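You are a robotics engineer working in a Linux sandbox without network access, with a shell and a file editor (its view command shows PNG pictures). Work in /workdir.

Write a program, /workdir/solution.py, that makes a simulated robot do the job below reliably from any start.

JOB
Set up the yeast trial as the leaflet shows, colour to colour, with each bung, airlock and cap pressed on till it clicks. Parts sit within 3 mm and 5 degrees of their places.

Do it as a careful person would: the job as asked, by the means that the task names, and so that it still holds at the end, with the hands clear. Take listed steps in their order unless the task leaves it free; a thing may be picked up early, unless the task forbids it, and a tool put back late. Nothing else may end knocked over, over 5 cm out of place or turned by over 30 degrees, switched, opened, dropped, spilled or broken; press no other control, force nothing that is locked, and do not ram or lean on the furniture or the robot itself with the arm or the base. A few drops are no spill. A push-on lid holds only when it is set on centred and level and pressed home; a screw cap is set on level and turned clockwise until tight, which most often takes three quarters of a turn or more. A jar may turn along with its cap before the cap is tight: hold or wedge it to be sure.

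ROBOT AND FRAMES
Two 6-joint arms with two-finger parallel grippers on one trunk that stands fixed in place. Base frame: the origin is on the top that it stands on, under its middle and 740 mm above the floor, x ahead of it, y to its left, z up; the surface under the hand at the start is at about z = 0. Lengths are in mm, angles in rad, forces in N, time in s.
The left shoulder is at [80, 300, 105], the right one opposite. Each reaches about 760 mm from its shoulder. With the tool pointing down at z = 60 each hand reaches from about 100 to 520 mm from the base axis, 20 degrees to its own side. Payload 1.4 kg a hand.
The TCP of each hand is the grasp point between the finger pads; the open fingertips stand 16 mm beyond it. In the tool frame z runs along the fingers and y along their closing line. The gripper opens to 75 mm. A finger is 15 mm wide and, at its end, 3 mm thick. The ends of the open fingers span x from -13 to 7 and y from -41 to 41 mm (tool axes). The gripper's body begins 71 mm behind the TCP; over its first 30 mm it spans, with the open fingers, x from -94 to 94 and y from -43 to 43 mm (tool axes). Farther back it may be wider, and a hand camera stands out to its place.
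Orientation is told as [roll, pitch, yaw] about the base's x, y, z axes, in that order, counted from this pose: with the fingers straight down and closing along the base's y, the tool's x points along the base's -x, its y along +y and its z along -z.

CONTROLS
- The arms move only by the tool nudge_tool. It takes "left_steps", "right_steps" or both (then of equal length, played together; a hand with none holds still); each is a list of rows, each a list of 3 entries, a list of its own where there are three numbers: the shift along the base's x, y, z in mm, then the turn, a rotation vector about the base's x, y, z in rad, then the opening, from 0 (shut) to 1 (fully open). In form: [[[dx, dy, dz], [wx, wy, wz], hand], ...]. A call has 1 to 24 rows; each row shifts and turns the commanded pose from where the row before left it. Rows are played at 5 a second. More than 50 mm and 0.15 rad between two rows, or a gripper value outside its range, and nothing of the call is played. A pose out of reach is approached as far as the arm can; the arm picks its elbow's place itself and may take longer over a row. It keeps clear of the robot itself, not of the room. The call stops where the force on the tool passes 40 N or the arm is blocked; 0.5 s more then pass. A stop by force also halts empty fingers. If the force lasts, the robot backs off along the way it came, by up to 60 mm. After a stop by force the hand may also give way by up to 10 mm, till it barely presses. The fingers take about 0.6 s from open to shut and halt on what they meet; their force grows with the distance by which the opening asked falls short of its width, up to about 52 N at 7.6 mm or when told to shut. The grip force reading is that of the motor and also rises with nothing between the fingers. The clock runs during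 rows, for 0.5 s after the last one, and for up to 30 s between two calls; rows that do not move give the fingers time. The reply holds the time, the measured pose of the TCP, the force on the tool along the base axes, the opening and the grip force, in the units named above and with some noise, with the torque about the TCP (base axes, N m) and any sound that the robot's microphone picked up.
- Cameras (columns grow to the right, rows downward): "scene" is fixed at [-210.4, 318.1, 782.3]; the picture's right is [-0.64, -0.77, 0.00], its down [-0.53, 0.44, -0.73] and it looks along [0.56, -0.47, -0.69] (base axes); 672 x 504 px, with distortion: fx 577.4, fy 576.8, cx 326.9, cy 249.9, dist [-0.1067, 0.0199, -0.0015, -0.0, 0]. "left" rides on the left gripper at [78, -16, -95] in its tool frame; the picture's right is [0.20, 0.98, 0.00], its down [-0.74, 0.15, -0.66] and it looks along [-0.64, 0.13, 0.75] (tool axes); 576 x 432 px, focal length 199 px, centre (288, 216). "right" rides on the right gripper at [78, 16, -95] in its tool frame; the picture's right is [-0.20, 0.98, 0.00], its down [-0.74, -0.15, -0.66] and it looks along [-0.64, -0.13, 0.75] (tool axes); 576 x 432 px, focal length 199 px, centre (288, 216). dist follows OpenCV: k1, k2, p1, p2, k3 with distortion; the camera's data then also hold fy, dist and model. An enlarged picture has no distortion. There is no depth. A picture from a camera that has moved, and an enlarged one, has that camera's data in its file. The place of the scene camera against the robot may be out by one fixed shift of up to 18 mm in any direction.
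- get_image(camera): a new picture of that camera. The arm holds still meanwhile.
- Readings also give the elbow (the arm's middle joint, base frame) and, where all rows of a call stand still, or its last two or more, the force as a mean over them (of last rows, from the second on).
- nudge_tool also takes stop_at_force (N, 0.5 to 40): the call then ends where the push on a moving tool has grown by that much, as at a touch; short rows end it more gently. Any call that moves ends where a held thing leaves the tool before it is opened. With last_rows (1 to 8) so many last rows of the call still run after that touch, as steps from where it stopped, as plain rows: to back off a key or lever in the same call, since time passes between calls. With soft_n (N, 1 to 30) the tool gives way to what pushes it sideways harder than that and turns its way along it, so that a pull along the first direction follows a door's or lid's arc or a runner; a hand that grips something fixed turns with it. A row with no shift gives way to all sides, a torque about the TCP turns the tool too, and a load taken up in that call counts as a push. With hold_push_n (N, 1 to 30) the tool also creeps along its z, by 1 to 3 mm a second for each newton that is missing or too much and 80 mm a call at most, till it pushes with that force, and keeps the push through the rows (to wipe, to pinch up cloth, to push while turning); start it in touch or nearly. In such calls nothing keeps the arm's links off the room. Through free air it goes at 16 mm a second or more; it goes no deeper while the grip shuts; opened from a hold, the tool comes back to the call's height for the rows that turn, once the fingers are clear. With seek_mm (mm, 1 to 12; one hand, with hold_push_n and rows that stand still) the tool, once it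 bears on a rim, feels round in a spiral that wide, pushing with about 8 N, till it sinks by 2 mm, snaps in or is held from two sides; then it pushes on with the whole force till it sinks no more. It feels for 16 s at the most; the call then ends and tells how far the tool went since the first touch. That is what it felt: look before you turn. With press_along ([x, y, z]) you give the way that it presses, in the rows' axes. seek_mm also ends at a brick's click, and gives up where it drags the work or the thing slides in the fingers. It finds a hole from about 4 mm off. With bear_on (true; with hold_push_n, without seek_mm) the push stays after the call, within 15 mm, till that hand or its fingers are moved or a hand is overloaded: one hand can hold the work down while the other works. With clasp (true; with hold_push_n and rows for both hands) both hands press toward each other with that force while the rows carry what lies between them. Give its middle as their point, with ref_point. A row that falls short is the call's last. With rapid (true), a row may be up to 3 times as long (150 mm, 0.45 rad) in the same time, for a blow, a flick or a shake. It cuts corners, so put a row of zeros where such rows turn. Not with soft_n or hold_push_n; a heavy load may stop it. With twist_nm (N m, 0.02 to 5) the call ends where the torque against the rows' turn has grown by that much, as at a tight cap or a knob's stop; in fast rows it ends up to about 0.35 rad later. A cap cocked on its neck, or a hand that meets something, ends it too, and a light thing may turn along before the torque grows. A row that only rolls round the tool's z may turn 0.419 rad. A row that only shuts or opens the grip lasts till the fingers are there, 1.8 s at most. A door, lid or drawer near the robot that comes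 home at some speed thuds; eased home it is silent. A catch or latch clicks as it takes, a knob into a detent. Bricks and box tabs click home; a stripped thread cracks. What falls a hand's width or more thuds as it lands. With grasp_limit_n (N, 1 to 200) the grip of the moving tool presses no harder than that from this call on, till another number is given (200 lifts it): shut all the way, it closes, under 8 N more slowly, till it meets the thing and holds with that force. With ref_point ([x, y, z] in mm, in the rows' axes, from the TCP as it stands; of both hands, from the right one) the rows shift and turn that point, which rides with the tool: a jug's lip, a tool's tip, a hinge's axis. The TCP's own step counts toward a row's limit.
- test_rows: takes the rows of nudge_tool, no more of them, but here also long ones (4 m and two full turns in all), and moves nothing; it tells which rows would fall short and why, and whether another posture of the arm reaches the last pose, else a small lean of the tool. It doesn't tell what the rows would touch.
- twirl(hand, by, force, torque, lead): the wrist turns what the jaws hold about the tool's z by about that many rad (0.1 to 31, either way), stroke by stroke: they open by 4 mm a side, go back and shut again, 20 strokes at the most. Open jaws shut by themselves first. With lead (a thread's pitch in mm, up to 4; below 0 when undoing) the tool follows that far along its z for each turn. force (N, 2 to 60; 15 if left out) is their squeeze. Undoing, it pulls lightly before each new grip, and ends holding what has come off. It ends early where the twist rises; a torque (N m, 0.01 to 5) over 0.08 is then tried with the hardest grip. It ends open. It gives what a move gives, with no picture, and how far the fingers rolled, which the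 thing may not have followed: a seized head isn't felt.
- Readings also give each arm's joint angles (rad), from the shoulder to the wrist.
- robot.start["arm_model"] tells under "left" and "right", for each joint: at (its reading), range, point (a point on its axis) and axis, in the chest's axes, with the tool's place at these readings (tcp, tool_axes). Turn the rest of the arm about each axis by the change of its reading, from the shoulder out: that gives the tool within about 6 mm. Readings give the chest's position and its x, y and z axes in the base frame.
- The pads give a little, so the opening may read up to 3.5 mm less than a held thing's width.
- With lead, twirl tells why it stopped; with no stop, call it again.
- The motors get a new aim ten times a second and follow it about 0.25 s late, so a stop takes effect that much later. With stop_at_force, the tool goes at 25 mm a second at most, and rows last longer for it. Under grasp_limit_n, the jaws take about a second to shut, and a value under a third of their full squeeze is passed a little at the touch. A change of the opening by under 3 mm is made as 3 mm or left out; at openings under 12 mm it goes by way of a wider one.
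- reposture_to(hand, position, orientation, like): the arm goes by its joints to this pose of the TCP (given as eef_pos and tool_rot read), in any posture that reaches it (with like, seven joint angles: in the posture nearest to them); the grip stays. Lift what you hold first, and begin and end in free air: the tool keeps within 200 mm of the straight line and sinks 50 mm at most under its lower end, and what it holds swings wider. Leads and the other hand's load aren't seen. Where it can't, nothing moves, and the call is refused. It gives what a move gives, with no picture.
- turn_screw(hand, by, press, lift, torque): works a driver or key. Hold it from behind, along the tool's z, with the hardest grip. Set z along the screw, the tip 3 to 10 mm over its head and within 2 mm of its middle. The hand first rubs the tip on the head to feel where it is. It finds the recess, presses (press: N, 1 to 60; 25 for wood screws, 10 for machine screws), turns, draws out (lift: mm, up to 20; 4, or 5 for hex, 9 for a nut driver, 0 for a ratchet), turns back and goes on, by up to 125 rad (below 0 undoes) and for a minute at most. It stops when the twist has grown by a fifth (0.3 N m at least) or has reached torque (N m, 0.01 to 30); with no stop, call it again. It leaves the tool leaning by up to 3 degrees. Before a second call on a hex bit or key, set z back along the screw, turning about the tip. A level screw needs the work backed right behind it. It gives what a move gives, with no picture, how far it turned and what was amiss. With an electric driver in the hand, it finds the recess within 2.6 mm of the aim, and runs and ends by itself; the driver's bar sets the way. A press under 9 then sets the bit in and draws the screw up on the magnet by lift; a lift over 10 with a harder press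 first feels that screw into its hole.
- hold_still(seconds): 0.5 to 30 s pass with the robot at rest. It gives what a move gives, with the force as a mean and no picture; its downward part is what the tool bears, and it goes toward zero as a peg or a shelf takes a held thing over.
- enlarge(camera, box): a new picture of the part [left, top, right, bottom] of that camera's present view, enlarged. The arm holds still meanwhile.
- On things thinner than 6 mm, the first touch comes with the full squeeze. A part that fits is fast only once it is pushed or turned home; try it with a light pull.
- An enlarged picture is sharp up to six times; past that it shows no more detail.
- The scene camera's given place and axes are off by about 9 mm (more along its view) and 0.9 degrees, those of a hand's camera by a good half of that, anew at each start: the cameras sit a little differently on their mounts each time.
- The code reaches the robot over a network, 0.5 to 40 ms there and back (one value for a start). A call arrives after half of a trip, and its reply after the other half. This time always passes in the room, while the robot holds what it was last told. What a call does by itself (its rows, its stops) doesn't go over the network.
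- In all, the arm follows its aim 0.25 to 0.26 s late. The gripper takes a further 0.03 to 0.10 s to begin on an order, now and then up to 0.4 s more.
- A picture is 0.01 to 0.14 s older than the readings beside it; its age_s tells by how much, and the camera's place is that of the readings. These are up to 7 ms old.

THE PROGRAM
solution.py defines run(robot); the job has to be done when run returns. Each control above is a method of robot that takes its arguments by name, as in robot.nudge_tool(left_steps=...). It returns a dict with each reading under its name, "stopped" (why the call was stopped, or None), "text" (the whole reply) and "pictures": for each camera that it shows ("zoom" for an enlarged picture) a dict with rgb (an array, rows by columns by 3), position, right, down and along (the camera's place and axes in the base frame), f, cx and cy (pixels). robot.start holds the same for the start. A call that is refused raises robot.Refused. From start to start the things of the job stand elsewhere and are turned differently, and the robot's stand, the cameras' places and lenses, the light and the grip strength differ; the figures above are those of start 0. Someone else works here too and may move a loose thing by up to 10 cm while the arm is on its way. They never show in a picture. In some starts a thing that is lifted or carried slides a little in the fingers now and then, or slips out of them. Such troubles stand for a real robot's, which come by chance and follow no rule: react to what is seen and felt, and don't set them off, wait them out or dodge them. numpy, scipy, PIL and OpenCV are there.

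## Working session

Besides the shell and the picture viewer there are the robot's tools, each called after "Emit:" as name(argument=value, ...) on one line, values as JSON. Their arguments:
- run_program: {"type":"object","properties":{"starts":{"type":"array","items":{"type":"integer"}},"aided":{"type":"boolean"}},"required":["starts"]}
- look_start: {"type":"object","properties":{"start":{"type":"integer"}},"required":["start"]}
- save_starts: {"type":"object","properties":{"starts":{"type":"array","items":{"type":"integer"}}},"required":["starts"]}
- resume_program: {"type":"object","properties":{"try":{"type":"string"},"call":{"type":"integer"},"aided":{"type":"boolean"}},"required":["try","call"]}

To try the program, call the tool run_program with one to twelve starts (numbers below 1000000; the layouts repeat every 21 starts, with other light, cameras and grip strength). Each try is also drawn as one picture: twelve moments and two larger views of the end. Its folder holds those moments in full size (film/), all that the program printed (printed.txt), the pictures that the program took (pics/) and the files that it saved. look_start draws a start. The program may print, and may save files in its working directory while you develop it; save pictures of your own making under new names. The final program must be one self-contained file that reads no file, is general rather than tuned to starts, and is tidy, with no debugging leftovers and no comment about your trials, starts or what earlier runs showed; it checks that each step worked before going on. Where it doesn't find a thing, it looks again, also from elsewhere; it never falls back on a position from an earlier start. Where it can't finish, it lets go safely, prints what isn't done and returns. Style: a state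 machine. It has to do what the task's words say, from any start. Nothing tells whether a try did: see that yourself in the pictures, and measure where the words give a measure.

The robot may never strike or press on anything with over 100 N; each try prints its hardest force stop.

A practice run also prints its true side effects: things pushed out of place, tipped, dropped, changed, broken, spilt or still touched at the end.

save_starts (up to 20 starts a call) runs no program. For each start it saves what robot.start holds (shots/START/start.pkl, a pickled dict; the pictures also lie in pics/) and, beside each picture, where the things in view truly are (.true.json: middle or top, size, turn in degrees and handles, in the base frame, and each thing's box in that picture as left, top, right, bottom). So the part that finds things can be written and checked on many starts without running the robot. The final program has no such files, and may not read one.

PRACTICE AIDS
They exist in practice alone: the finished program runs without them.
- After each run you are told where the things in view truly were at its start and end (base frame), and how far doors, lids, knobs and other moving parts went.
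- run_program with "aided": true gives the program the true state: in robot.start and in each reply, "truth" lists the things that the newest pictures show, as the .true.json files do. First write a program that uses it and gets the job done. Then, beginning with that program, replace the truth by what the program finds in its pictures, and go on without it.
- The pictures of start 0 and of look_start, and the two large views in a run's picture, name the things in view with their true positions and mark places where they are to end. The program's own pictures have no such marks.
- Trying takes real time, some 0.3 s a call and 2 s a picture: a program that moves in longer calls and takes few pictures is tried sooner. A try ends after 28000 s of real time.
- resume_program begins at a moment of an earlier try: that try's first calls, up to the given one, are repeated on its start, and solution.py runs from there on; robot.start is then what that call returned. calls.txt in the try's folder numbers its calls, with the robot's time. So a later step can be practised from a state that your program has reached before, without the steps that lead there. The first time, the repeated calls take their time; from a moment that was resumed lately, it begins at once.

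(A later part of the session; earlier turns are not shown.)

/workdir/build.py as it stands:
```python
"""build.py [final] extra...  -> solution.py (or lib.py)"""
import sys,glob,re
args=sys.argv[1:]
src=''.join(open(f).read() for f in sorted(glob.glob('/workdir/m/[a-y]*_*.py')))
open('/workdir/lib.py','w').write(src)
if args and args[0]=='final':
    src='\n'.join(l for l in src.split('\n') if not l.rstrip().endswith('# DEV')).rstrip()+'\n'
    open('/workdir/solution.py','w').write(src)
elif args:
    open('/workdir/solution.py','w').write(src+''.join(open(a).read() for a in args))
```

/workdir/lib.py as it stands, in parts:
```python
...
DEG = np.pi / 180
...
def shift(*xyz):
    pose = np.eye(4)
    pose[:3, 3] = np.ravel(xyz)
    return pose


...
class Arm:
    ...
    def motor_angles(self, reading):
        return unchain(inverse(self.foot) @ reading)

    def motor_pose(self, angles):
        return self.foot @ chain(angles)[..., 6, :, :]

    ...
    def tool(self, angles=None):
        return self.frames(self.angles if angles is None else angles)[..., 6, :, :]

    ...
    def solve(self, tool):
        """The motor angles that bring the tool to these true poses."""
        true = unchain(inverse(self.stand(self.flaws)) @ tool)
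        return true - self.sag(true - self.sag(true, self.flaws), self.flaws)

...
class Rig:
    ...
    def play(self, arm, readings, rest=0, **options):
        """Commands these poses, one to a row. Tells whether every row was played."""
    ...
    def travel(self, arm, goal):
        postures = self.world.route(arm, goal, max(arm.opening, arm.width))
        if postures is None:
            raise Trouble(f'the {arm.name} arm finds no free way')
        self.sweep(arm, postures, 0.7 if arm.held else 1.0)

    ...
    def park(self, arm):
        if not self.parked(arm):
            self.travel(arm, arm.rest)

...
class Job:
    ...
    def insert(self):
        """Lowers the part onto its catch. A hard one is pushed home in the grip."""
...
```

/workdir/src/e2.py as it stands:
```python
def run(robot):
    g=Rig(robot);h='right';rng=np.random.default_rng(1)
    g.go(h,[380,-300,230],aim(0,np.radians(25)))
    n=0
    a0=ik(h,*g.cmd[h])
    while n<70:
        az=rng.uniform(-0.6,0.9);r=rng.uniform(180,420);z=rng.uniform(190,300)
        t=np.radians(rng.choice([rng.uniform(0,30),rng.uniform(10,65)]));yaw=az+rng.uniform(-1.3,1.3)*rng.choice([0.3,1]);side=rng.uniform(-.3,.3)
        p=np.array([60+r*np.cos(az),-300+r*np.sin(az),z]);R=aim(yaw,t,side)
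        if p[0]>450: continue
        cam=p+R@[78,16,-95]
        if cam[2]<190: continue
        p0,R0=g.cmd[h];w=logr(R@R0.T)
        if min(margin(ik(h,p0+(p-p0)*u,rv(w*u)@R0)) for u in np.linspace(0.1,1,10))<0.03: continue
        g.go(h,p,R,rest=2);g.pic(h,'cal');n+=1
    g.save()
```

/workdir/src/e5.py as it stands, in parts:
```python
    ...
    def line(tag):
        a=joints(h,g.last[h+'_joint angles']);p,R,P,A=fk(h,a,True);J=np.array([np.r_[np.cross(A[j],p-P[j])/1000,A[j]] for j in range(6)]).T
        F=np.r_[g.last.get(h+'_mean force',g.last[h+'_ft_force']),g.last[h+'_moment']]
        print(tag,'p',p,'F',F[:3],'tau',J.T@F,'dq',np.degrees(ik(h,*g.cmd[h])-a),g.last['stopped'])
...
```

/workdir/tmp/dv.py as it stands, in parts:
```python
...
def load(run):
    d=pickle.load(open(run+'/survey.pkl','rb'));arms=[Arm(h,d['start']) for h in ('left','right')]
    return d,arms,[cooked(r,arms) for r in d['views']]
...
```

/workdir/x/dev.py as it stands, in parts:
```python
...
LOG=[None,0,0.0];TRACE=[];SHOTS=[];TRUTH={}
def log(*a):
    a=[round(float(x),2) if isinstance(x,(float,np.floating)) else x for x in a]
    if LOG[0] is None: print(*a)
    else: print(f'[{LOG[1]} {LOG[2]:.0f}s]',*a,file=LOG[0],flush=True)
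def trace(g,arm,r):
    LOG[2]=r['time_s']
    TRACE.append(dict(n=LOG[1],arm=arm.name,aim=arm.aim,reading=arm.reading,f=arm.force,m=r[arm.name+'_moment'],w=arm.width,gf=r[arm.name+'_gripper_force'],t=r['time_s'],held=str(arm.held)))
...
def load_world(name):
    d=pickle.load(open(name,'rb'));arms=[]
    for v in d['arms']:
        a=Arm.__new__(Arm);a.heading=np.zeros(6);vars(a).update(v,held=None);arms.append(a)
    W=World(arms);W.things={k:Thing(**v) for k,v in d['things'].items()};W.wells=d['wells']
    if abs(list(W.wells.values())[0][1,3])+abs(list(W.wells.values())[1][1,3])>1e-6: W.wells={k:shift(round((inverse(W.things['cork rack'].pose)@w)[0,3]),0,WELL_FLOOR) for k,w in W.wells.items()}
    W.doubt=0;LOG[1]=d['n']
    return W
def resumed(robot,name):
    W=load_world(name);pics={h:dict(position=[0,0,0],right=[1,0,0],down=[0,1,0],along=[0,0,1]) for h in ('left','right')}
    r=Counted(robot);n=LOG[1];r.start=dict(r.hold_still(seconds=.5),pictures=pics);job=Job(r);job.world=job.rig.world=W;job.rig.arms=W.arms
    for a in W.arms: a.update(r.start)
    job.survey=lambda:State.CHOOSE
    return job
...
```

```bash
cd /workdir; grep -v settle runs/020_start1/log.txt | grep -v "measure.*bottle" | cut -c1-200 | head -150
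```

```text
[235 0s] SURVEY 
[235 0s] CHOOSE 
[235 0s]    move red bung left seat 4.24 tilt 20.0 [-13.3  21.4  10.4  46.6 -14.6  43.7]
[235 0s] APPROACH red bung
[238 336s]    measure red bung 0.87 [437.2 196.1  13.8] lean 0.4 d [ 1.4 -0.6 -0.1] T0:[423.0, 197.0, 14.0] tilt 0 yaw -18.0
[242 339s]    measure red bung 0.87 [436.3 194.6  14.1] lean 0.4 d [-0.9 -1.5  0.2] T0:[423.0, 197.0, 14.0] tilt 0 yaw -18.0
[242 339s] GRIP red bung
[245 344s]    grip 35.0 8.4 [-0.9  0.6  0.4]
[247 346s]    measure red bung 0.54 [431.9 203.1  61.4] lean 0.4 d [ 1.6 -0.1 -1.2] T0:[417.0, 204.0, 62.0] tilt 1 yaw -18.0
[247 346s] CARRY red bung
[247 346s]    stance 3.15 [-32.6  13.8  -7.1  65.6   0.8  -3.7]
[248 349s] LINE_UP red bung
[250 350s]    measure red bung 0.72 [380.   96.3 163.3] lean 0.4 d [-0.9  0.2  0.8] T0:[367.0, 97.0, 164.0] tilt 1 yaw 12.0
[253 351s]    measure red bung 0.75 [378.9  95.9 156.3] lean 0.3 d [-0.3  0.5  0.4] T0:[365.0, 95.0, 156.0] tilt 0 yaw 12.0
[261 356s] INSERT red bung
[262 357s]    in [ 0.2 -0.1  2.1] [-0.1 -0.3  0.2] F [-2.3  2.5  8.8] w 37.4 T0:[367.0, 97.0, 146.0] tilt 3 yaw 12.0
[263 358s]    in [2.7 0.8 0.2] [ 0.3 -0.6  0.3] F [ 0.4  0.4 10. ] w 37.1 T0:[369.0, 97.0, 142.0] tilt 8 yaw 11.0
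[264 359s] RELEASE red bung
[266 362s] CHECK red bung
[267 362s]    measure red bung 0.77 [381.4  97.  141.9] lean 8.4 d [-0.9  2.2  2. ] T0:[369.0, 97.0, 142.0] tilt 8 yaw 10.0
[268 362s]    check [-1.9  1.4  7. ] 8.44 False
[268 362s] PRESS red bung
[268 362s]    stance 2.69 [-32.2  16.1 -14.7  70.9   0.4  -3.3]
[273 367s]    push 6 off [-2.2  0.6 -0.1] [ 0.2  0.3 -0.3] F [ 1.4 -0.5  8.8] w 19.2 T0:[369.0, 97.0, 142.0] tilt 9 yaw 11.0
[274 368s]    push 10 off [-2.1  0.2 -0.8] [ 0.2  0.3 -0.3] F [-2.1  2.1  8.7] w 19.2 T0:[369.0, 97.0, 142.0] tilt 9 yaw 11.0
[275 369s]    push 14 off [-1.3 -0.1 -1.4] [ 0.2  0.1 -0.2] F [-1.7  1.6 12.8] w 19.2 T0:[370.0, 97.0, 141.0] tilt 11 yaw 11.0
[276 369s]    push 18 off [-0.6 -0.3 -2.5] [ 0.1  0.1 -0.2] F [-0.9  0.9 15.7] w 19.2 T0:[370.0, 97.0, 141.0] tilt 13 yaw 11.0
[277 370s]    push 22 off [ 0.4 -0.3 -3.7] [ 0.1 -0.1 -0.1] F [-0.6  1.5 21. ] w 19.2 T0:[370.0, 96.0, 141.0] tilt 16 yaw 11.0
[278 371s]    push 26 off [-0.3 -0.5 -6.3] [ 0.1 -0.  -0.2] F [-1.1  1.9 23. ] w 19.2 T0:[371.0, 96.0, 141.0] tilt 17 yaw 12.0
[279 372s]    push 30 off [ 0.  -0.6 -9.2] [ 0.2  0.1 -0. ] F [-1.9  1.9 26.4] w 19.2 T0:[371.0, 96.0, 141.0] tilt 17 yaw 12.0
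[280 372s]    push 34 off [ -0.3  -0.7 -10.6] [ 0.  -0.1 -0.2] F [-2.4  2.1 36.3] w 19.2 T0:[371.0, 96.0, 141.0] tilt 17 yaw 12.0
[281 373s]    push 38 off [ -0.5  -1.3 -11.3] [ 0.2 -0.2 -0.2] F [-3.4  3.1 37.5] w 19.2 T0:[371.0, 96.0, 140.0] tilt 17 yaw 12.0
[282 374s] STOP stopped in row 1 (left hand): the force on the tool passed its limit at 43 N (the readings are from after the stop); the commanded pose is now the measured one ['stops so far', 'stoppe
[282 374s]    push 42 off [-2.6  0.1 -5.4] [-0.2 -0.6 -0.3] F [-3.5  1.9 15.1] w 19.2 T0:[369.0, 97.0, 138.0] tilt 7 yaw 9.0
[283 375s] CHECK red bung
[284 375s]    measure red bung 0.86 [382.2  97.8 138.1] lean 5.4 d [ 1.5  0.6 -3.9] T0:[368.0, 97.0, 138.0] tilt 5 yaw 7.0
[285 375s]    check [-0.9  2.8  3.1] 5.36 False
[285 375s] PRESS red bung
[285 375s]    stance 2.76 [-32.1  15.8 -13.5  69.9   0.3  -3.2]
[290 380s]    push 6 off [ 0.2  1.1 -0.4] [0.5 0.5 0.2] F [ 0.  -0.2  5.2] w 19.2 T0:[369.0, 97.0, 138.0] tilt 5 yaw 7.0
[291 381s]    push 10 off [ 0.3  0.9 -1. ] [0.4 0.3 0.3] F [ 2.2  0.2 10.4] w 19.2 T0:[369.0, 97.0, 138.0] tilt 6 yaw 6.0
[292 382s]    push 14 off [ 0.8  1.2 -2. ] [0.4 0.3 0.3] F [-0.5  1.5 11.3] w 19.2 T0:[369.0, 97.0, 138.0] tilt 6 yaw 5.0
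[293 382s]    push 18 off [ 0.5  1.3 -2.5] [0.5 0.2 0.3] F [-1.8  0.4 17.1] w 19.2 T0:[369.0, 97.0, 138.0] tilt 6 yaw 5.0
[294 383s]    push 22 off [ 0.8  1.6 -3.4] [0.2 0.4 0.2] F [-1.3  0.3 22.4] w 19.2 T0:[369.0, 97.0, 137.0] tilt 5 yaw 5.0
[295 384s]    push 26 off [ 0.8  1.1 -6.3] [0.4 0.6 0.1] F [-3.4  1.1 22.8] w 19.2 T0:[369.0, 97.0, 137.0] tilt 5 yaw 4.0
[296 385s]    push 30 off [-0.   1.9 -9.4] [ 0.6  0.8 -0.1] F [-1.4  1.1 28.6] w 19.2 T0:[369.0, 97.0, 137.0] tilt 5 yaw 4.0
[297 385s]    push 34 off [ -0.    1.6 -10.6] [ 0.4  0.5 -0.2] F [-3.2  1.1 37.9] w 19.2 T0:[370.0, 97.0, 137.0] tilt 4 yaw 3.0
[298 385s] SOUND heard: snap
[298 386s]    push 38 off [ -0.1   0.4 -12.1] [ 0.3  0.5 -0.2] F [-5.1  2.8 37.6] w 19.2 T0:[370.0, 96.0, 136.0] tilt 0 yaw -5.0
[299 388s] CHECK red bung
[300 388s]    measure red bung 0.86 [382.7  96.5 135.8] lean 0.1 d [ 1.5 -2.2  2.6] T0:[369.0, 96.0, 136.0] tilt 0 yaw -5.0
[301 388s]    check [1.5 1.6 0.7] 0.07 True
[301 388s] CHOOSE red bung
[301 388s]    move yellow bung left seat 4.27 tilt 20.0 [  7.3  -2.8  39.   42.5 -14.5  44.5]
[301 388s] APPROACH yellow bung
[304 392s]    measure yellow bung 0.88 [333.7 320.5  14.3] lean 0.5 d [ 1.2 -0.3  0.4] T0:[320.0, 320.0, 14.0] tilt 0 yaw 117.0
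[306 394s]    measure yellow bung 0.79 [334.4 319.3  13.9] lean 0.2 d [ 0.7 -1.1 -0.4] T0:[320.0, 320.0, 14.0] tilt 0 yaw 117.0
[306 394s] GRIP yellow bung
[312 401s]    grip 32.9 8.3 [1.3 0.6 0.4]
[314 403s]    measure yellow bung 0.58 [324.9 323.1  62.9] lean 0.4 d [-0.7 -2.   0.5] T0:[310.0, 323.0, 62.0] tilt 0 yaw 119.0
[314 403s] CARRY yellow bung
[314 403s]    stance 3.46 [-42.9  26.9 -24.8  69.1   0.8  -4.3]
[315 403s] SOUND heard: thud
[315 406s] STOP stopped in row 10 (left hand): the held thing left the tool; the commanded pose is now the measured one ['heard', 'stops so far', 'stopped in row 10 (left hand)']
[315 406s] TROUBLE the left arm was stopped on its way
[315 406s] RECOVER yellow bung
[316 407s] CHOOSE yellow bung
[316 407s] SEARCH yellow bung
[323 423s] yellow True []
[323 423s] yellow False []
[335 450s] yellow True [('bung', 490.0, 438.0, 17.0, 0.46)]
[335 450s] yellow False [('bung', 489.0, 439.0, 17.0, 0.81)]
[335 450s]    found yellow bung [487.  436.1  14.9] lean 58.6 T0:[473.0, 434.0, 16.0] tilt 63 yaw 88.0
[335 450s] CHOOSE yellow bung
[335 450s]    move blue bung left seat 4.93 tilt 30.0 [ -1.7 -17.4  51.7  53.8  29.7 -81.5]
[335 450s] APPROACH blue bung
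[338 457s]    measure blue bung 0.88 [254.  344.7  14.5] lean 0.3 d [0.  0.9 0.2] T0:[241.0, 343.0, 14.0] tilt 0 yaw 56.0
[340 458s]    measure blue bung 0.87 [254.1 345.2  14.6] lean 0.2 d [0.1 0.5 0.1] T0:[241.0, 343.0, 14.0] tilt 0 yaw 56.0
[340 458s] GRIP blue bung
[345 464s]    grip 32.9 14.4 [ 0.9 -0.4  0.2]
[346 466s] STOP stopped in row 6 (left hand): the held thing left the tool; the commanded pose is now the measured one ['stops so far', 'stopped in row 6 (left hand)']
[346 466s] TROUBLE the blue bung did not come away
[346 466s] RECOVER blue bung
[349 471s] CHOOSE blue bung
[349 471s] SEARCH blue bung
[357 486s] blue True [('bung', 254.0, 335.0, 18.0, 0.97)]
[357 486s] blue False []
[357 486s]    found blue bung [254.1 335.4  13.9] lean 0.0 T0:[241.0, 334.0, 14.0] tilt 0 yaw 58.0
[357 486s] CHOOSE blue bung
[357 486s]    move blue bung left seat 4.93 tilt 30.0 [ -4.3 -16.7  51.3  55.   29.9 -84.6]
[357 486s] APPROACH blue bung
[360 491s]    measure blue bung 0.89 [253.2 335.9  14.2] lean 0.3 d [-0.9  0.6  0.3] T0:[241.0, 334.0, 14.0] tilt 0 yaw 58.0
[362 493s]    measure blue bung 0.9 [254.2 336.   14.4] lean 0.3 d [1.  0.1 0.2] T0:[241.0, 334.0, 14.0] tilt 0 yaw 58.0
[362 493s] GRIP blue bung
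[366 498s]    grip 32.5 8.4 [ 0.8 -0.3  0.5]
[368 500s]    measure blue bung 0.64 [250.1 324.8  63.7] lean 0.1 d [-0.4 -0.   1.1] T0:[238.0, 323.0, 63.0] tilt 0 yaw 58.0
[368 500s] CARRY blue bung
[368 500s]    stance 4.06 [-49.8  36.2 -37.1  62.8  -6.3   8. ]
[370 510s] LINE_UP blue bung
[374 512s]    measure blue bung 0.83 [379.3 -96.5 161. ] lean 0.1 d [-1.4 -0.   0.1] T0:[367.0, -96.0, 160.0] tilt 0 yaw -83.0
[379 514s]    measure blue bung 0.84 [382.3 -97.7 157.1] lean 0.6 d [ 0.1 -0.2  0.1] T0:[369.0, -98.0, 156.0] tilt 0 yaw -83.0
[389 522s] INSERT blue bung
[390 524s]    in [-0.5  1.9  4.3] [-0.4 -0.3 -0. ] F [ 0.9 -1.1  7.4] w 35.0 T0:[367.0, -95.0, 147.0] tilt 1 yaw -83.0
[390 524s] LINE_UP blue bung
[394 526s]    measure blue bung 0.83 [379.7 -95.7 161.7] lean 2.4 d [-0.4  0.5  0.1] T0:[368.0, -95.0, 161.0] tilt 3 yaw -83.0
[399 528s]    measure blue bung 0.82 [380.5 -97.9 155.4] lean 0.5 d [ 0.1  0.1 -0.3] T0:[369.0, -97.0, 154.0] tilt 0 yaw -83.0
[407 534s] INSERT blue bung
[408 535s]    in [1.7 0.5 4.8] [-0.3 -0.5  0.1] F [ 0.5 -1.9  6.1] w 35.0 T0:[369.0, -97.0, 148.0] tilt 1 yaw -83.0
[408 535s] LINE_UP blue bung
[412 538s]    measure blue bung 0.81 [379.2 -96.2 164.1] lean 1.5 d [-0.2  0.9  0.6] T0:[368.0, -95.0, 163.0] tilt 2 yaw -83.0
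[417 540s]    measure blue bung 0.82 [381.7 -96.5 155.5] lean 0.3 d [-0.1 -0.3 -0.1] T0:[369.0, -97.0, 154.0] tilt 0 yaw -83.0
[421 543s] INSERT blue bung
[422 544s]    in [-0.4 -1.6  7.3] [-0.5 -0.3 -0.1] F [ 0.8 -0.5  6. ] w 35.0 T0:[368.0, -98.0, 150.0] tilt 0 yaw -83.0
[422 544s] TROUBLE the blue bung does not go in
[422 544s] RECOVER blue bung
[424 546s]    measure blue bung 0.81 [375.7 -86.8 193.4] lean 0.6 d [-0.   0.4  0. ] T0:[362.0, -87.0, 193.0] tilt 1 yaw -83.0
[424 546s] CARRY blue bung
[424 546s]    stance 1.04 [-44.6   1.1  37.3  44.8 -33.5  72.3]
[425 550s] SET_DOWN blue bung
[426 550s]    measure blue bung 0.9 [219.   63.8  36.8] lean 1.3 d [-0.2 -0.6  0.1] T0:[206.0, 65.0, 36.0] tilt 2 yaw -142.0
[431 554s] RELEASE blue bung
[433 558s] CHECK blue bung
[434 558s]    measure blue bung 0.87 [218.   62.3  15. ] lean 0.3 d [-2.1  2.3  1. ] T0:[206.0, 63.0, 14.0] tilt 0 yaw -143.0
[434 558s] CHOOSE blue bung
[434 558s]    move blue bung right seat 4.14 tilt 20.0 [67.3 19.3 12.3 39.3  1.5  0.2]
[434 558s] APPROACH blue bung
[440 574s]    measure blue bung 0.94 [218.4  63.9  13.6] lean 0.2 d [ 0.5  1.6 -1.4] T0:[206.0, 63.0, 14.0] tilt 0 yaw -143.0
[442 575s]    measure blue bung 0.94 [217.8  64.1  13.7] lean 0.1 d [-0.6  0.2  0. ] T0:[206.0, 63.0, 14.0] tilt 0 yaw -143.0
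[442 575s] GRIP blue bung
[446 580s]    grip 34.6 6.5 [ 0.5  0.9 -0.4]
[448 582s]    measure blue bung 0.69 [215.2  56.8  63.8] lean 0.1 d [-1.   1.1  0.6] T0:[201.0, 56.0, 64.0] tilt 0 yaw -142.0
[448 582s] CARRY blue bung
[448 582s]    stance 3.3 [32.7 12.  -5.  63.5 -0.6  5.3]
[449 586s] LINE_UP blue bung
[451 587s]    measure blue bung 0.77 [380.3 -96.3 164.1] lean 0.3 d [-0.7 -0.3  0.3] T0:[368.0, -97.0, 163.0] tilt 0 yaw -178.0
[454 588s]    measure blue bung 0.77 [381.5 -97.8 156.5] lean 0.2 d [ 0.1 -0.2 -0.4] T0:[368.0, -97.0, 156.0] tilt 0 yaw -178.0
[459 591s] INSERT blue bung
[460 592s]    in [2.2 3.  4.4] [ 0.7 -1.   0.1] F [1.5 0.  3.5] w 35.3 T0:[369.0, -95.0, 149.0] tilt 9 yaw -175.0
[460 592s] LINE_UP blue bung
[463 594s]    measure blue bung 0.86 [378.7 -98.2 164.5] lean 10.7 d [-3.5 -3.   1.4] T0:[367.0, -99.0, 164.0] tilt 11 yaw -175.0
[469 598s]    measure blue bung 0.88 [381.  -95.7 155.7] lean 1.2 d [0.  0.2 0.1] T0:[369.0, -96.0, 155.0] tilt 1 yaw -175.0
[474 601s] INSERT blue bung
[475 602s]    in [3.6 1.6 4.1] [ 0.4 -1.4 -0.1] F [1.  0.6 3.9] w 35.0 T0:[370.0, -96.0, 148.0] tilt 12 yaw -173.0
[475 602s] LINE_UP blue bung
[480 606s]    measure blue bung 0.72 [379.3 -98.1 163.6] lean 13.9 d [-4.8 -2.3  1.1] T0:[366.0, -97.0, 164.0] tilt 14 yaw -173.0
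[486 609s]    measure blue bung 0.8 [380.7 -96.8 156.7] lean 0.6 d [0.1 0.1 0.1] T0:[369.0, -97.0, 156.0] tilt 0 yaw -173.0
[491 613s] INSERT blue bung
[492 614s]    in [ 3.8 -0.1  3.2] [-0.2 -0.7 -0.3] F [-1.3 -1.   4.8] w 35.0 T0:[372.0, -97.0, 147.0] tilt 0 yaw -173.0
[493 615s]    in [5.1 1.6 5.1] [ 0.7 -1.8 -0.1] F [-0.4 -0.9  6.3] w 35.0 T0:[373.0, -97.0, 147.0] tilt 4 yaw -172.0
[493 615s] TROUBLE the blue bung does not go in
```

```bash
cd /workdir; grep -H " grip " runs/*/log.txt | cut -c1-120 | head -80; cat x/e2.py | head -40
```

```text
runs/012_start1/log.txt:[124 247s]    grip 34.3 51.2 [-0.7 -3.1 -0.3]
runs/014_start1/log.txt:[118 242s]    grip 34.3 50.5 [-0.3  0.2  0.4]
runs/014_start1/log.txt:[160 278s]    grip 34.6 51.1 [ 0.8 -0.1  2.1]
runs/016_start1/log.txt:[114 239s]    grip 33.9 50.9 [0.  0.8 2.9]
runs/016_start1/log.txt:[155 274s]    grip 34.6 50.4 [-2.9 -0.7  0.6]
runs/016_start1/log.txt:[207 312s]    grip 34.6 51.0 [ 2.6 -1.1  2. ]
runs/016_start1/log.txt:[245 340s]    grip 30.4 28.2 [ 0.5 -0.2 -0.1]
runs/016_start1/log.txt:[269 379s]    grip 29.7 35.7 [ 1.  -0.2  0. ]
runs/016_start1/log.txt:[291 414s]    grip 30.4 26.7 [-0.6 -0.1  1.1]
runs/016_start1/log.txt:[311 443s]    grip 29.4 33.9 [0.2 0.5 0.7]
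runs/016_start1/log.txt:[334 478s]    grip 30.1 36.6 [ 1.2 -0.3 -0.1]
runs/016_start1/log.txt:[357 510s]    grip 29.4 34.6 [1.5 0.  0.1]
runs/016_start1/log.txt:[379 544s]    grip 29.4 33.8 [ 1.8 -0.3 -0.1]
runs/016_start1/log.txt:[411 594s]    grip 30.4 39.0 [ 0.8  0.1 -0. ]
runs/016_start1/log.txt:[432 629s]    grip 30.4 37.2 [-0.1  0.6  0.9]
runs/016_start1/log.txt:[452 658s]    grip 30.8 26.0 [0.4 0.4 1.1]
runs/016_start1/log.txt:[471 689s]    grip 29.4 34.7 [-1.8  0.7  0.4]
runs/016_start1/log.txt:[491 719s]    grip 30.4 27.0 [-1.8  0.5  1.1]
runs/017_start1/log.txt:[246 342s]    grip 32.5 21.0 [ 2.5 -0.2 -0. ]
runs/018_start1/log.txt:[246 342s]    grip 35.0 8.2 [ 0.5  0.  -0.1]
runs/018_start1/log.txt:[292 378s]    grip 33.2 6.0 [0.6 0.3 0.3]
runs/018_start1/log.txt:[338 417s]    grip 33.6 5.1 [ 0.7 -0.5  0.1]
runs/018_start1/log.txt:[394 478s]    grip 33.2 28.2 [ 1.7 -0.1  0.2]
runs/018_start1/log.txt:[449 532s]    grip 32.9 27.7 [ 0.7 -0.5  0.5]
runs/018_start1/log.txt:[545 672s]    grip 32.9 27.6 [-0.8  2.9  0. ]
runs/020_start1/log.txt:[245 344s]    grip 35.0 8.4 [-0.9  0.6  0.4]
runs/020_start1/log.txt:[312 401s]    grip 32.9 8.3 [1.3 0.6 0.4]
runs/020_start1/log.txt:[345 464s]    grip 32.9 14.4 [ 0.9 -0.4  0.2]
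runs/020_start1/log.txt:[366 498s]    grip 32.5 8.4 [ 0.8 -0.3  0.5]
runs/020_start1/log.txt:[446 580s]    grip 34.6 6.5 [ 0.5  0.9 -0.4]
runs/020_start1/log.txt:[512 640s]    grip 35.3 6.9 [ 0.4  0.8 -0.4]
runs/020_start1/log.txt:[604 728s]    grip 33.2 5.7 [-2.1 -0.7  0.5]
runs/021_start1/log.txt:[241 341s]    grip 34.6 9.4 [-0.7  0.2  0.6]


def run(robot):
    LOG[0]=open('log.txt','w');job=resumed(robot,'/workdir/runs/018_start1/state326.pkl');g=job.rig;W=job.world;a=job.arm=W.arms[0]
    try:
      for name in ('yellow bung','red bung'):
        p=W.things[name];P=shift(p.pose[:3,3])
        az=np.arctan2(P[1,3]-300,P[0,3]-60)
        T=lambda h,x,z: P@turn(2,az)@shift(0,0,h)@turn(1,np.pi-25*DEG)@shift(-x,0,-z)
        if name=='yellow bung':
            a.opening=56;g.settle(a,shift(0,0,25)@T(22,0,10));g.settle(a,T(22,0,10));g.set_fingers(a,0,grasp_limit_n=15)
            log(g.reply['text'])
            for lim in (15,30,45):
                g.play(a,[a.aim],rest=3,grasp_limit_n=lim);log('lim',lim,a.width,g.reply['left_gripper_force'])
            for k in range(3):
                g.glide(a,shift(0,0,3)@a.tool(),3);log('pull',a.force,a.width,tr(p),tr(W.things['yellow bottle']))
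            g.glide(a,T(21,0,10),3);g.set_fingers(a,56);g.glide(a,shift(0,0,25)@T(22,0,10));log('after',tr(p))
        a.opening=19;top=T(28,6,16);g.settle(a,shift(0,0,25)@top);g.settle(a,shift(0,0,3)@top);bias=a.bias()
        for push in range(0,41,3):
            z=min(0,difference(top,a.tool())[2])
            ok=g.glide(a,shift(0,0,z)@top,3,push=push,bias=bias);d=difference(top,a.tool())
            log(name,push,d[:3],d[3:]/DEG,'F',a.force,tr(p))
            if not ok: break
        g.glide(a,shift(0,0,25)@top,bias=bias);log('after',tr(p))
    except Exception: log(traceback.format_exc())
    pickle.dump(TRACE,open('trace.pkl','wb'))
```

```bash
cd /workdir; cat > tmp/j1.py <<'E'
import sys,pickle,numpy as np
sys.path.insert(0,'/workdir')
exec(open('/workdir/lib.py').read());exec(open('/workdir/x/dev.py').read())
W=load_world('runs/016_start1/state234.pkl')
T=pickle.load(open(sys.argv[1]+'/trace.pkl','rb'));lo,hi=int(sys.argv[2]),int(sys.argv[3])
np.set_printoptions(precision=2,suppress=True,linewidth=220,floatmode='fixed',sign=' ')
pa=pq=None
for t in T:
    a=W.arms[t['arm']=='right'];A=a.motor_angles(t['aim'])/DEG;Q=a.motor_angles(t['reading'])/DEG
    if pa is not None and lo<=t['n']<=hi: print(t['n'],'dA',A-pa,'dQ',Q-pq,'lag',A-Q)
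    pa,pq=A,Q
E
./py tmp/j1.py runs/021_start1 244 300
```

```text
244 dA [-20.81  -2.97 -18.01  14.80  15.94 -49.34] dQ [-20.71  -3.21 -18.05  14.73  15.47 -48.03] lag [ 0.17  0.01 -0.13  0.53  0.38 -0.29]
247 dA [ 0.70 -0.80  2.80 -3.19 -0.14 -0.12] dQ [ 0.63 -0.59  2.61 -1.91 -0.01 -0.01] lag [ 0.24 -0.20  0.05 -0.75  0.24 -0.40]
248 dA [-0.37  0.66  0.02  0.00  0.00  0.00] dQ [-0.16  0.28  0.22 -0.26  0.09 -0.16] lag [ 0.03  0.18 -0.15 -0.49  0.15 -0.25]
249 dA [-0.06 -0.73  0.07  0.00 -0.00  0.00] dQ [-0.19 -0.36  0.18 -0.16  0.01  0.04] lag [ 0.16 -0.18 -0.26 -0.33  0.14 -0.29]
252 dA [ 0.04 -0.09  0.04  0.00  0.00 -0.00] dQ [-0.00 -0.04 -0.03  0.02  0.00 -0.00] lag [ 0.20 -0.23 -0.18 -0.35  0.13 -0.29]
255 dA [ 0.39  1.25 -3.59  4.19 -0.29 -0.02] dQ [ 0.43  0.57 -3.07  2.90 -0.10  0.02] lag [ 0.16  0.45 -0.71  0.94 -0.06 -0.33]
258 dA [ 0.01 -0.02  2.58 -3.58 -1.33  0.13] dQ [-0.00  0.22  2.05 -1.94 -1.00 -0.01] lag [ 0.18  0.21 -0.17 -0.69 -0.40 -0.19]
259 dA [ 0.28 -0.05 -0.01  0.00  0.00 -0.00] dQ [ 0.23 -0.02  0.04 -0.14 -0.12  0.05] lag [ 0.23  0.18 -0.22 -0.55 -0.27 -0.25]
260 dA [ 0.15 -0.12  0.09  0.00 -0.00  0.00] dQ [ 0.07 -0.10  0.09 -0.11  0.02 -0.04] lag [ 0.31  0.16 -0.22 -0.44 -0.30 -0.21]
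262 dA [ 0.15 -0.08  0.05  0.00  0.00 -0.00] dQ [ 0.08  0.01 -0.01  0.00  0.01 -0.04] lag [ 0.38  0.07 -0.16 -0.44 -0.31 -0.17]
263 dA [ 0.08 -0.08  0.06 -0.00 -0.00  0.00] dQ [ 0.01  0.02 -0.05  0.03 -0.00  0.01] lag [ 0.45 -0.03 -0.05 -0.47 -0.30 -0.18]
265 dA [ 0.10 -0.05  0.07 -0.00 -0.00 -0.00] dQ [ 0.15  0.01 -0.06  0.05  0.01 -0.02] lag [ 0.41 -0.09  0.08 -0.52 -0.31 -0.16]
268 dA [-0.57 -0.69  2.63 -2.17  1.99  0.28] dQ [-0.24 -0.71  2.44 -1.84  0.80  0.05] lag [ 0.08 -0.06  0.27 -0.86  0.88  0.08]
269 dA [-0.13  0.03  1.02 -1.06 -0.21  0.23] dQ [-0.22 -0.32  0.87 -0.82  0.30  0.01] lag [ 0.17  0.28  0.42 -1.10  0.37  0.30]
270 dA [ 0.29  0.75  0.70 -0.71 -1.70  0.22] dQ [ 0.22  0.28  0.95 -1.78 -0.59  0.16] lag [ 0.24  0.75  0.17 -0.03 -0.75  0.36]
271 dA [-0.33 -0.05  0.16  2.11  0.08  0.05] dQ [-0.33  0.21 -0.14  0.23  0.09  0.01] lag [ 0.23  0.49  0.46  1.85 -0.76  0.40]
272 dA [ 0.39 -0.76  0.70  0.13 -0.01  0.04] dQ [ 0.29 -0.66  0.82 -0.74 -0.09  0.07] lag [ 0.34  0.39  0.34  2.72 -0.67  0.37]
273 dA [-0.26  1.77 -6.65  6.18  0.07  0.00] dQ [-0.08  1.71 -5.53  7.82 -0.44  0.11] lag [ 0.16  0.46 -0.78  1.08 -0.16  0.26]
274 dA [ 0.03 -0.71 -2.04 -2.04  1.77 -0.11] dQ [ 0.03 -0.38 -2.05 -0.43  1.00  0.03] lag [ 0.15  0.14 -0.78 -0.52  0.61  0.13]
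277 dA [  0.37  -8.52  15.44 -15.51  -2.48  -0.29] dQ [  0.29  -8.33  14.70 -14.56  -1.41  -0.20] lag [ 0.23 -0.05 -0.03 -1.47 -0.45  0.04]
278 dA [ 0.05  0.89 -0.72 -0.00  0.00  0.00] dQ [-0.06  0.25  0.06 -1.23  0.01  0.03] lag [ 0.35  0.59 -0.82 -0.24 -0.46  0.02]
279 dA [ 0.09 -1.00  0.83  0.00  0.00  0.00] dQ [ 0.20 -0.23 -0.11  0.05 -0.08 -0.02] lag [ 0.24 -0.18  0.12 -0.30 -0.38  0.03]
281 dA [ 0.02 -0.32  0.65  0.00 -0.00  0.00] dQ [-0.02 -0.30  0.39 -0.03  0.01 -0.02] lag [ 0.29 -0.20  0.39 -0.27 -0.39  0.06]
282 dA [ 0.04 -0.10  0.37 -0.00  0.00  0.00] dQ [ 0.18 -0.25  0.72 -0.01 -0.06  0.04] lag [ 0.15 -0.05  0.04 -0.25 -0.33  0.02]
284 dA [-0.04  0.03 -0.47  0.00 -0.00  0.00] dQ [-0.02  0.01 -0.56 -0.03 -0.01  0.01] lag [ 0.12 -0.03  0.12 -0.23 -0.32  0.01]
285 dA [-0.03  0.01  0.60  0.00  0.00 -0.00] dQ [-0.13  0.05  0.41  0.00  0.03 -0.03] lag [ 0.23 -0.06  0.31 -0.23 -0.35  0.04]
287 dA [-0.20  0.08 -0.38  0.00  0.00  0.00] dQ [-0.09 -0.05 -0.02 -0.05 -0.12  0.02] lag [ 0.12  0.07 -0.05 -0.18 -0.23  0.02]
288 dA [ 0.05  0.10 -0.02  0.00  0.00 -0.00] dQ [ 0.03  0.00  0.10  0.01  0.03 -0.08] lag [ 0.13  0.16 -0.17 -0.19 -0.26  0.09]
290 dA [-0.04  0.08 -0.11  0.00  0.00  0.00] dQ [ 0.00  0.00  0.00  0.00  0.00  0.00] lag [ 0.10  0.24 -0.29 -0.19 -0.26  0.09]
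291 dA [-0.04  0.08 -0.11 -0.00  0.00 -0.00] dQ [-0.08  0.07 -0.07  0.06 -0.02  0.03] lag [ 0.14  0.25 -0.33 -0.25 -0.24  0.06]
293 dA [-0.33  0.26  1.83 -1.46  2.02 -0.29] dQ [-0.49  0.20  1.32 -0.79  1.28 -0.05] lag [ 0.29  0.32  0.18 -0.91  0.50 -0.18]
294 dA [ 0.35 -0.11  0.96 -1.36 -2.06 -0.24] dQ [ 0.22  0.06  0.94 -1.27 -0.52 -0.05] lag [ 0.42  0.14  0.20 -1.01 -1.04 -0.37]
295 dA [-0.27 -0.60  0.52 -0.55 -0.13 -0.19] dQ [-0.14 -0.44  0.62 -0.60 -0.19 -0.01] lag [ 0.29 -0.02  0.10 -0.96 -0.98 -0.55]
296 dA [ 0.27  0.71  0.26 -0.29  0.06 -0.18] dQ [ 0.20  0.19  0.06 -0.43  0.00  0.03] lag [ 0.36  0.50  0.30 -0.82 -0.92 -0.76]
297 dA [-0.33 -0.01  0.56 -0.21  0.06 -0.22] dQ [-0.23 -0.04  0.69 -1.45  0.10 -0.37] lag [ 0.25  0.53  0.17  0.42 -0.96 -0.61]
298 dA [ 0.33  0.57 -6.04  7.73 -0.06  0.19] dQ [ 0.33  0.68 -4.91  7.69 -0.51 -0.10] lag [ 0.25  0.42 -0.96  0.46 -0.50 -0.32]
299 dA [-0.39  0.02 -1.91 -1.83  1.80  0.29] dQ [-0.55  0.41 -2.63  0.16  0.92 -0.06] lag [ 0.41  0.03 -0.23 -1.53  0.38  0.03]
```

```bash
cd /workdir; cat > x/e4.py <<'E'


def run(robot):
    LOG[0]=open('log.txt','w');job=resumed(robot,open('/workdir/resume.txt').read().strip());g=job.rig;W=job.world;a=job.arm=W.arms[0]
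    np.set_printoptions(precision=2,suppress=True,linewidth=220,floatmode='fixed',sign=' ')
    try:
        g.park(W.arms[1]);q=np.array([-33,13,-6,65,2,-4])*DEG;q=a.solve(shift(0,0,30)@a.tool(q));g.travel(a,q)
        def go(A,rows=1,rest=0):
            A0=a.motor_angles(a.aim);g.play(a,a.motor_pose(np.linspace(A0,A,rows+1)[1:]),rest=rest)
        for j,s in ((0,.1),(1,.12),(2,.12),(3,.25),(4,.25),(5,.25)):
            for d in [1]*8+[-1]*14+[1]*12+[-1]*6:
                A=a.motor_angles(a.aim);A[j]+=d*s*DEG;go(A);log('J',j,d,A/DEG,a.angles/DEG)
        for rows,rest,mm,n in ((1,0,3,8),(3,0,3,8),(3,2,6,4)):
          for rep in range(2):
            for d in [-1]*n+[1]*n:
                A=a.motor_angles(a.aim);A2=a.motor_angles(shift(0,0,d*mm)@a.aim);go(A2,rows,rest);log('Z',rows,d,A2/DEG,a.angles/DEG,a.tool()[:3,3])
    except Exception: log(traceback.format_exc())
    pickle.dump(TRACE,open('trace.pkl','wb'))
E
python3 build.py x/dev.py x/e4.py
```

```text
(no output)
```

Emit:
resume_program(try="016_start1", call=234, aided=false)

```text
start 1: the program ran to its end; ended at 592 s after 322 calls; force stops 0; side effects: none; picture: runs/022_start1/film.png
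truly, at the start (base frame, mm): red trial bottle middle [516.0, 386.0, 64.0], turned -146.0 degrees; yellow trial bottle middle [497.0, 33.0, 64.0], turned -107.0 degrees; blue trial bottle middle [170.0, 42.0, 64.0], turned 61.0 degrees; red bung middle [423.0, 197.0, 14.0], turned -18.0 degrees; red airlock middle [379.0, -209.0, 17.0], turned -94.0 degrees; red dust cap middle [217.0, -69.0, 8.0], turned 32.0 degrees; yellow bung middle [320.0, 320.0, 14.0], turned 117.0 degrees; yellow airlock middle [226.0, -321.0, 17.0], turned 173.0 degrees; yellow dust cap middle [492.0, -137.0, 8.0], turned -133.0 degrees; blue bung middle [241.0, 343.0, 14.0], turned 56.0 degrees; blue airlock middle [372.0, -285.0, 17.0], turned -60.0 degrees; blue dust cap middle [578.0, -441.0, 8.0], turned -72.0 degrees; airlock stand middle [450.0, -290.0, 14.0], turned -90.0 degrees; leaflet middle [650.0, -23.0, 133.0], turned -90.0 degrees
truly, at the end (base frame, mm): red trial bottle middle [369.0, 96.0, 72.0], turned 173.0 degrees; yellow trial bottle middle [368.0, 2.0, 72.0], turned -137.0 degrees; blue trial bottle middle [369.0, -96.0, 72.0], turned 32.0 degrees; red bung middle [423.0, 197.0, 14.0], turned -18.0 degrees; red airlock middle [379.0, -209.0, 17.0], turned -94.0 degrees; red dust cap middle [217.0, -69.0, 8.0], turned 32.0 degrees; yellow bung middle [320.0, 320.0, 14.0], turned 117.0 degrees; yellow airlock middle [226.0, -321.0, 17.0], turned 173.0 degrees; yellow dust cap middle [492.0, -137.0, 8.0], turned -133.0 degrees; blue bung middle [241.0, 343.0, 14.0], turned 56.0 degrees; blue airlock middle [372.0, -285.0, 17.0], turned -60.0 degrees; blue dust cap middle [578.0, -441.0, 8.0], turned -72.0 degrees; leaflet middle [650.0, -23.0, 133.0], turned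 -90.0 degrees; airlock stand middle [450.0, -290.0, 14.0], turned -90.0 degrees
```

```bash
cd /workdir; cat tmp/plot.py; cat > tmp/j2.py <<'E'
import re,numpy as np,cv2
L=open('/workdir/runs/022_start1/log.txt').read().split('\n')
img=np.full((800,1200,3),255,'u1')
for j in range(6):
    R=[l for l in L if f'] J {j} ' in l];A=np.array([[np.array(x.split(),float) for x in re.findall(r'\[([^\]]*)\]',l)[1:]] for l in R])
    a,q=A[:,0,j],A[:,1,j];a=a-a.mean();q=q-A[:,0,j].mean();s=180/max(abs(a).max(),abs(q).max());ox,oy=200+400*(j%3),200+400*(j//3)
    cv2.line(img,(ox-180,oy+180),(ox+180,oy-180),(200,200,200));cv2.putText(img,f'J{j+1} +-{180/s:.2f}',(ox-180,oy-170),0,.6,(0,0,0))
    P=np.c_[ox+a*s,oy-q*s].astype(int)
    for k in range(1,len(P)): cv2.line(img,P[k-1].tolist(),P[k].tolist(),(255,0,0) if a[k]>a[k-1] else (0,0,255),1,cv2.LINE_AA);cv2.circle(img,P[k].tolist(),2,(0,0,0),-1)
cv2.imwrite('/workdir/tmp/a.png',img)
E
./py tmp/j2.py; grep ' Z ' runs/022_start1/log.txt | python3 -c "
import sys,re,numpy as np
np.set_printoptions(precision=2,suppress=True,floatmode='fixed',sign=' ')
for l in sys.stdin:
    A,Q,P=[np.array(x.split(),float) for x in re.findall(r'\[([^\]]*)\]',l)[1:]];print(l.split()[3:5],A-Q,P)
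"
```

```text
import cv2,numpy as np
COL=[(0,0,255),(0,160,0),(255,0,0),(0,160,200),(200,0,200),(200,160,0),(0,0,0)]
def plot(series,title,w=400,h=260,x=None,dots=False):
    im=np.full((h,w,3),255,'u1');A=np.concatenate([np.ravel(s) for s in series]);lo,hi=np.nanmin(A),np.nanmax(A);hi+=1e-9
    for v in np.unique(np.round(np.linspace(lo,hi,6),max(0,int(1-np.log10(hi-lo))))):
        y=int(h-10-(v-lo)/(hi-lo)*(h-30));cv2.line(im,(0,y),(w,y),(220,220,220));cv2.putText(im,f'{v:g}',(0,y),0,.35,(0,0,0))
    for s,c in zip(series,COL):
        X=np.arange(len(s)) if x is None else np.array(x);P=np.c_[30+(X-X.min())/np.ptp(X)*(w-40),h-10-(np.array(s)-lo)/(hi-lo)*(h-30)].astype(int)
        if not dots: cv2.polylines(im,[P],False,c,1,cv2.LINE_AA)
        for p in P: cv2.circle(im,p.tolist(),2,c,-1)
    cv2.putText(im,title,(40,12),0,.45,(0,0,0));return im
['1', '-1'] [ 0.22 -0.44  0.74 -0.98 -0.20 -0.46] [ 374.48  100.00  179.57]
['1', '-1'] [ 0.26 -0.42  0.42 -1.08 -0.19 -0.41] [ 373.12  100.52  175.00]
['1', '-1'] [ 0.47 -0.41  0.50 -0.90 -0.27 -0.21] [ 373.30   98.91  172.63]
['1', '-1'] [ 0.39 -0.47  0.54 -0.99 -0.24 -0.29] [ 373.44   99.44  169.42]
['1', '-1'] [ 0.38 -0.37  0.57 -1.00 -0.28 -0.19] [ 373.45   99.56  167.14]
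['1', '-1'] [ 0.37 -0.42  0.57 -0.94 -0.28 -0.20] [ 373.77   99.48  163.84]
['1', '-1'] [ 0.35 -0.47  0.61 -0.95 -0.27 -0.22] [ 373.99   99.50  160.84]
['1', '-1'] [ 0.41 -0.11  0.06 -0.74 -0.25 -0.27] [ 372.61  100.02  157.35]
['1', '1'] [ 0.36 -0.03 -0.26  0.12 -0.20 -0.22] [ 374.67   98.73  159.84]
['1', '1'] [ 0.37 -0.07  0.05  0.44 -0.24 -0.22] [ 376.71   97.41  164.33]
['1', '1'] [ 0.45  0.12 -0.29  0.57 -0.27 -0.15] [ 375.78   97.39  166.93]
['1', '1'] [ 0.31 -0.11  0.07  0.49 -0.32 -0.17] [ 377.27   97.68  170.34]
['1', '1'] [ 0.34 -0.07  0.31  0.34 -0.19 -0.25] [ 377.03   97.15  174.65]
['1', '1'] [ 0.37  0.08  0.02  0.35 -0.30 -0.23] [ 376.22   97.83  177.14]
['1', '1'] [ 0.39  0.05  0.00  0.42 -0.31 -0.21] [ 376.30   97.61  179.84]
['1', '1'] [ 0.41 -0.05  0.30  0.20 -0.31 -0.19] [ 376.37   97.38  183.63]
['1', '-1'] [ 0.34 -0.07  0.41 -0.45 -0.20 -0.24] [ 374.53   98.80  180.55]
['1', '-1'] [ 0.28 -0.25  0.65 -1.07 -0.14 -0.29] [ 373.39   99.91  177.17]
['1', '-1'] [ 0.28 -0.36  0.57 -1.01 -0.14 -0.29] [ 373.52   99.83  173.25]
['1', '-1'] [ 0.34 -0.40  0.36 -0.88 -0.26 -0.23] [ 373.45   99.85  169.02]
['1', '-1'] [ 0.31 -0.37  0.47 -0.91 -0.24 -0.14] [ 373.66   99.77  166.74]
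['1', '-1'] [ 0.28 -0.11 -0.01 -0.68 -0.23 -0.17] [ 372.99  100.50  163.05]
['1', '-1'] [ 0.32 -0.24  0.17 -0.73 -0.24 -0.14] [ 373.30  100.02  160.15]
['1', '-1'] [ 0.29 -0.18  0.13 -0.74 -0.23 -0.17] [ 373.23  100.34  157.25]
['1', '1'] [ 0.37 -0.25  0.36 -0.05 -0.28 -0.21] [ 376.14   97.92  161.47]
['1', '1'] [ 0.35 -0.07  0.00  0.49 -0.23 -0.24] [ 376.81   97.52  164.13]
['1', '1'] [ 0.21  0.03  0.05  0.33 -0.17 -0.26] [ 376.70   98.41  167.94]
['1', '1'] [ 0.32  0.16  0.14  0.28 -0.22 -0.16] [ 376.25   97.88  172.16]
['1', '1'] [ 0.32  0.14  0.07  0.37 -0.18 -0.27] [ 376.33   97.76  174.76]
['1', '1'] [ 0.33  0.13  0.02  0.43 -0.18 -0.27] [ 376.41   97.64  177.46]
['1', '1'] [ 0.39  0.06  0.05  0.49 -0.20 -0.21] [ 376.49   97.11  180.15]
['1', '1'] [ 0.28  0.20 -0.20  0.56 -0.20 -0.21] [ 376.38   98.01  182.96]
['3', '-1'] [ 0.25  0.01  0.36 -0.30 -0.22 -0.22] [ 375.12   99.11  180.89]
['3', '-1'] [ 0.43 -0.11  0.45 -0.85 -0.26 -0.14] [ 373.06   99.19  177.19]
['3', '-1'] [ 0.39 -0.22  0.60 -0.89 -0.24 -0.19] [ 373.58   99.22  174.29]
['3', '-1'] [ 0.37 -0.29  0.28 -0.68 -0.23 -0.20] [ 373.63   99.35  169.46]
['3', '-1'] [ 0.38 -0.44  0.68 -0.87 -0.18 -0.19] [ 374.14   98.76  167.36]
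['3', '-1'] [ 0.30 -0.35  0.36 -0.80 -0.14 -0.27] [ 373.68   99.70  163.34]
['3', '-1'] [ 0.32 -0.27  0.47 -0.88 -0.16 -0.25] [ 373.59   99.61  161.36]
['3', '-1'] [ 0.36 -0.42  0.50 -0.75 -0.17 -0.21] [ 374.11   99.03  157.66]
['3', '1'] [ 0.33 -0.28 -0.20 -0.03 -0.26 -0.13] [ 374.70   99.13  158.49]
['3', '1'] [ 0.41 -0.12 -0.45  0.63 -0.32 -0.07] [ 375.94   97.82  161.67]
['3', '1'] [ 0.36  0.02 -0.49  0.63 -0.32 -0.12] [ 375.91   98.20  165.40]
['3', '1'] [ 0.28  0.08 -0.32  0.54 -0.18 -0.20] [ 376.09   98.29  169.52]
['3', '1'] [ 0.37  0.15 -0.22  0.58 -0.23 -0.12] [ 376.14   97.56  173.55]
['3', '1'] [ 0.38  0.10 -0.17  0.48 -0.19 -0.21] [ 375.92   97.53  176.33]
['3', '1'] [ 0.36  0.03  0.06  0.44 -0.19 -0.24] [ 376.49   97.31  180.04]
['3', '1'] [ 0.29  0.07  0.00  0.44 -0.20 -0.20] [ 376.58   97.80  183.05]
['3', '-1'] [ 0.30 -0.16  0.58 -0.41 -0.23 -0.17] [ 375.32   98.60  180.87]
['3', '-1'] [ 0.25 -0.20  0.18 -0.67 -0.21 -0.26] [ 373.70  100.13  175.47]
['3', '-1'] [ 0.28 -0.31  0.11 -0.61 -0.21 -0.23] [ 373.73   99.95  171.55]
['3', '-1'] [ 0.32 -0.39  0.29 -0.70 -0.22 -0.19] [ 373.84   99.56  168.84]
['3', '-1'] [ 0.32 -0.35  0.37 -0.70 -0.23 -0.19] [ 374.05   99.48  166.46]
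['3', '-1'] [ 0.46 -0.43  0.44 -0.81 -0.25 -0.11] [ 373.47   98.77  163.23]
['3', '-1'] [ 0.44 -0.28  0.32 -0.73 -0.25 -0.14] [ 373.38   99.10  160.66]
['3', '-1'] [ 0.44 -0.29  0.25 -0.64 -0.25 -0.13] [ 373.50   99.02  157.26]
['3', '1'] [ 0.45 -0.16  0.00 -0.07 -0.22 -0.13] [ 374.56   98.11  160.23]
['3', '1'] [ 0.32 -0.05 -0.13  0.48 -0.20 -0.16] [ 376.42   97.82  163.61]
['3', '1'] [ 0.40  0.07 -0.31  0.64 -0.19 -0.20] [ 376.09   97.40  166.63]
['3', '1'] [ 0.37 -0.11  0.33  0.24 -0.20 -0.17] [ 376.75   97.17  171.43]
['3', '1'] [ 0.41  0.06  0.13  0.22 -0.20 -0.18] [ 375.73   97.44  174.43]
['3', '1'] [ 0.38  0.11 -0.06  0.47 -0.23 -0.11] [ 376.21   97.43  176.95]
['3', '1'] [ 0.32  0.32 -0.27  0.49 -0.21 -0.17] [ 375.60   98.22  180.16]
['3', '1'] [ 0.31  0.16 -0.14  0.48 -0.25 -0.06] [ 376.18   97.90  182.95]
['3', '-1'] [ 0.31 -0.25  0.47 -0.85 -0.25 -0.15] [ 373.68   99.71  176.47]
['3', '-1'] [ 0.38 -0.42  0.48 -0.87 -0.20 -0.08] [ 373.53   99.15  169.54]
['3', '-1'] [ 0.40 -0.40  0.43 -0.71 -0.18 -0.17] [ 373.87   98.78  163.45]
['3', '-1'] [ 0.39 -0.28  0.17 -0.56 -0.18 -0.18] [ 373.61   99.13  156.96]
['3', '1'] [ 0.32 -0.06 -0.21  0.46 -0.13 -0.16] [ 376.03   97.82  163.09]
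['3', '1'] [ 0.35  0.08 -0.06  0.50 -0.16 -0.13] [ 376.36   97.38  170.85]
['3', '1'] [ 0.44 -0.02  0.09  0.33 -0.21 -0.16] [ 376.01   97.02  176.82]
['3', '1'] [ 0.35  0.11 -0.06  0.34 -0.21 -0.13] [ 375.78   97.79  182.93]
['3', '-1'] [ 0.40 -0.18  0.46 -0.80 -0.28 -0.07] [ 373.46   99.20  176.89]
['3', '-1'] [ 0.46 -0.35  0.35 -0.80 -0.19 -0.11] [ 373.03   98.84  169.33]
['3', '-1'] [ 0.48 -0.34  0.48 -0.81 -0.20 -0.10] [ 373.35   98.57  163.95]
['3', '-1'] [ 0.44 -0.35  0.18 -0.51 -0.21 -0.08] [ 373.71   98.73  156.65]
['3', '1'] [ 0.31 -0.18  0.03  0.34 -0.20 -0.12] [ 376.53   97.82  163.49]
['3', '1'] [ 0.33  0.07  0.20  0.24 -0.23 -0.10] [ 376.35   97.77  171.95]
['3', '1'] [ 0.39  0.07  0.05  0.28 -0.23 -0.09] [ 375.82   97.53  177.13]
['3', '1'] [ 0.38  0.11  0.03  0.25 -0.22 -0.10] [ 375.57   97.69  183.33]
```

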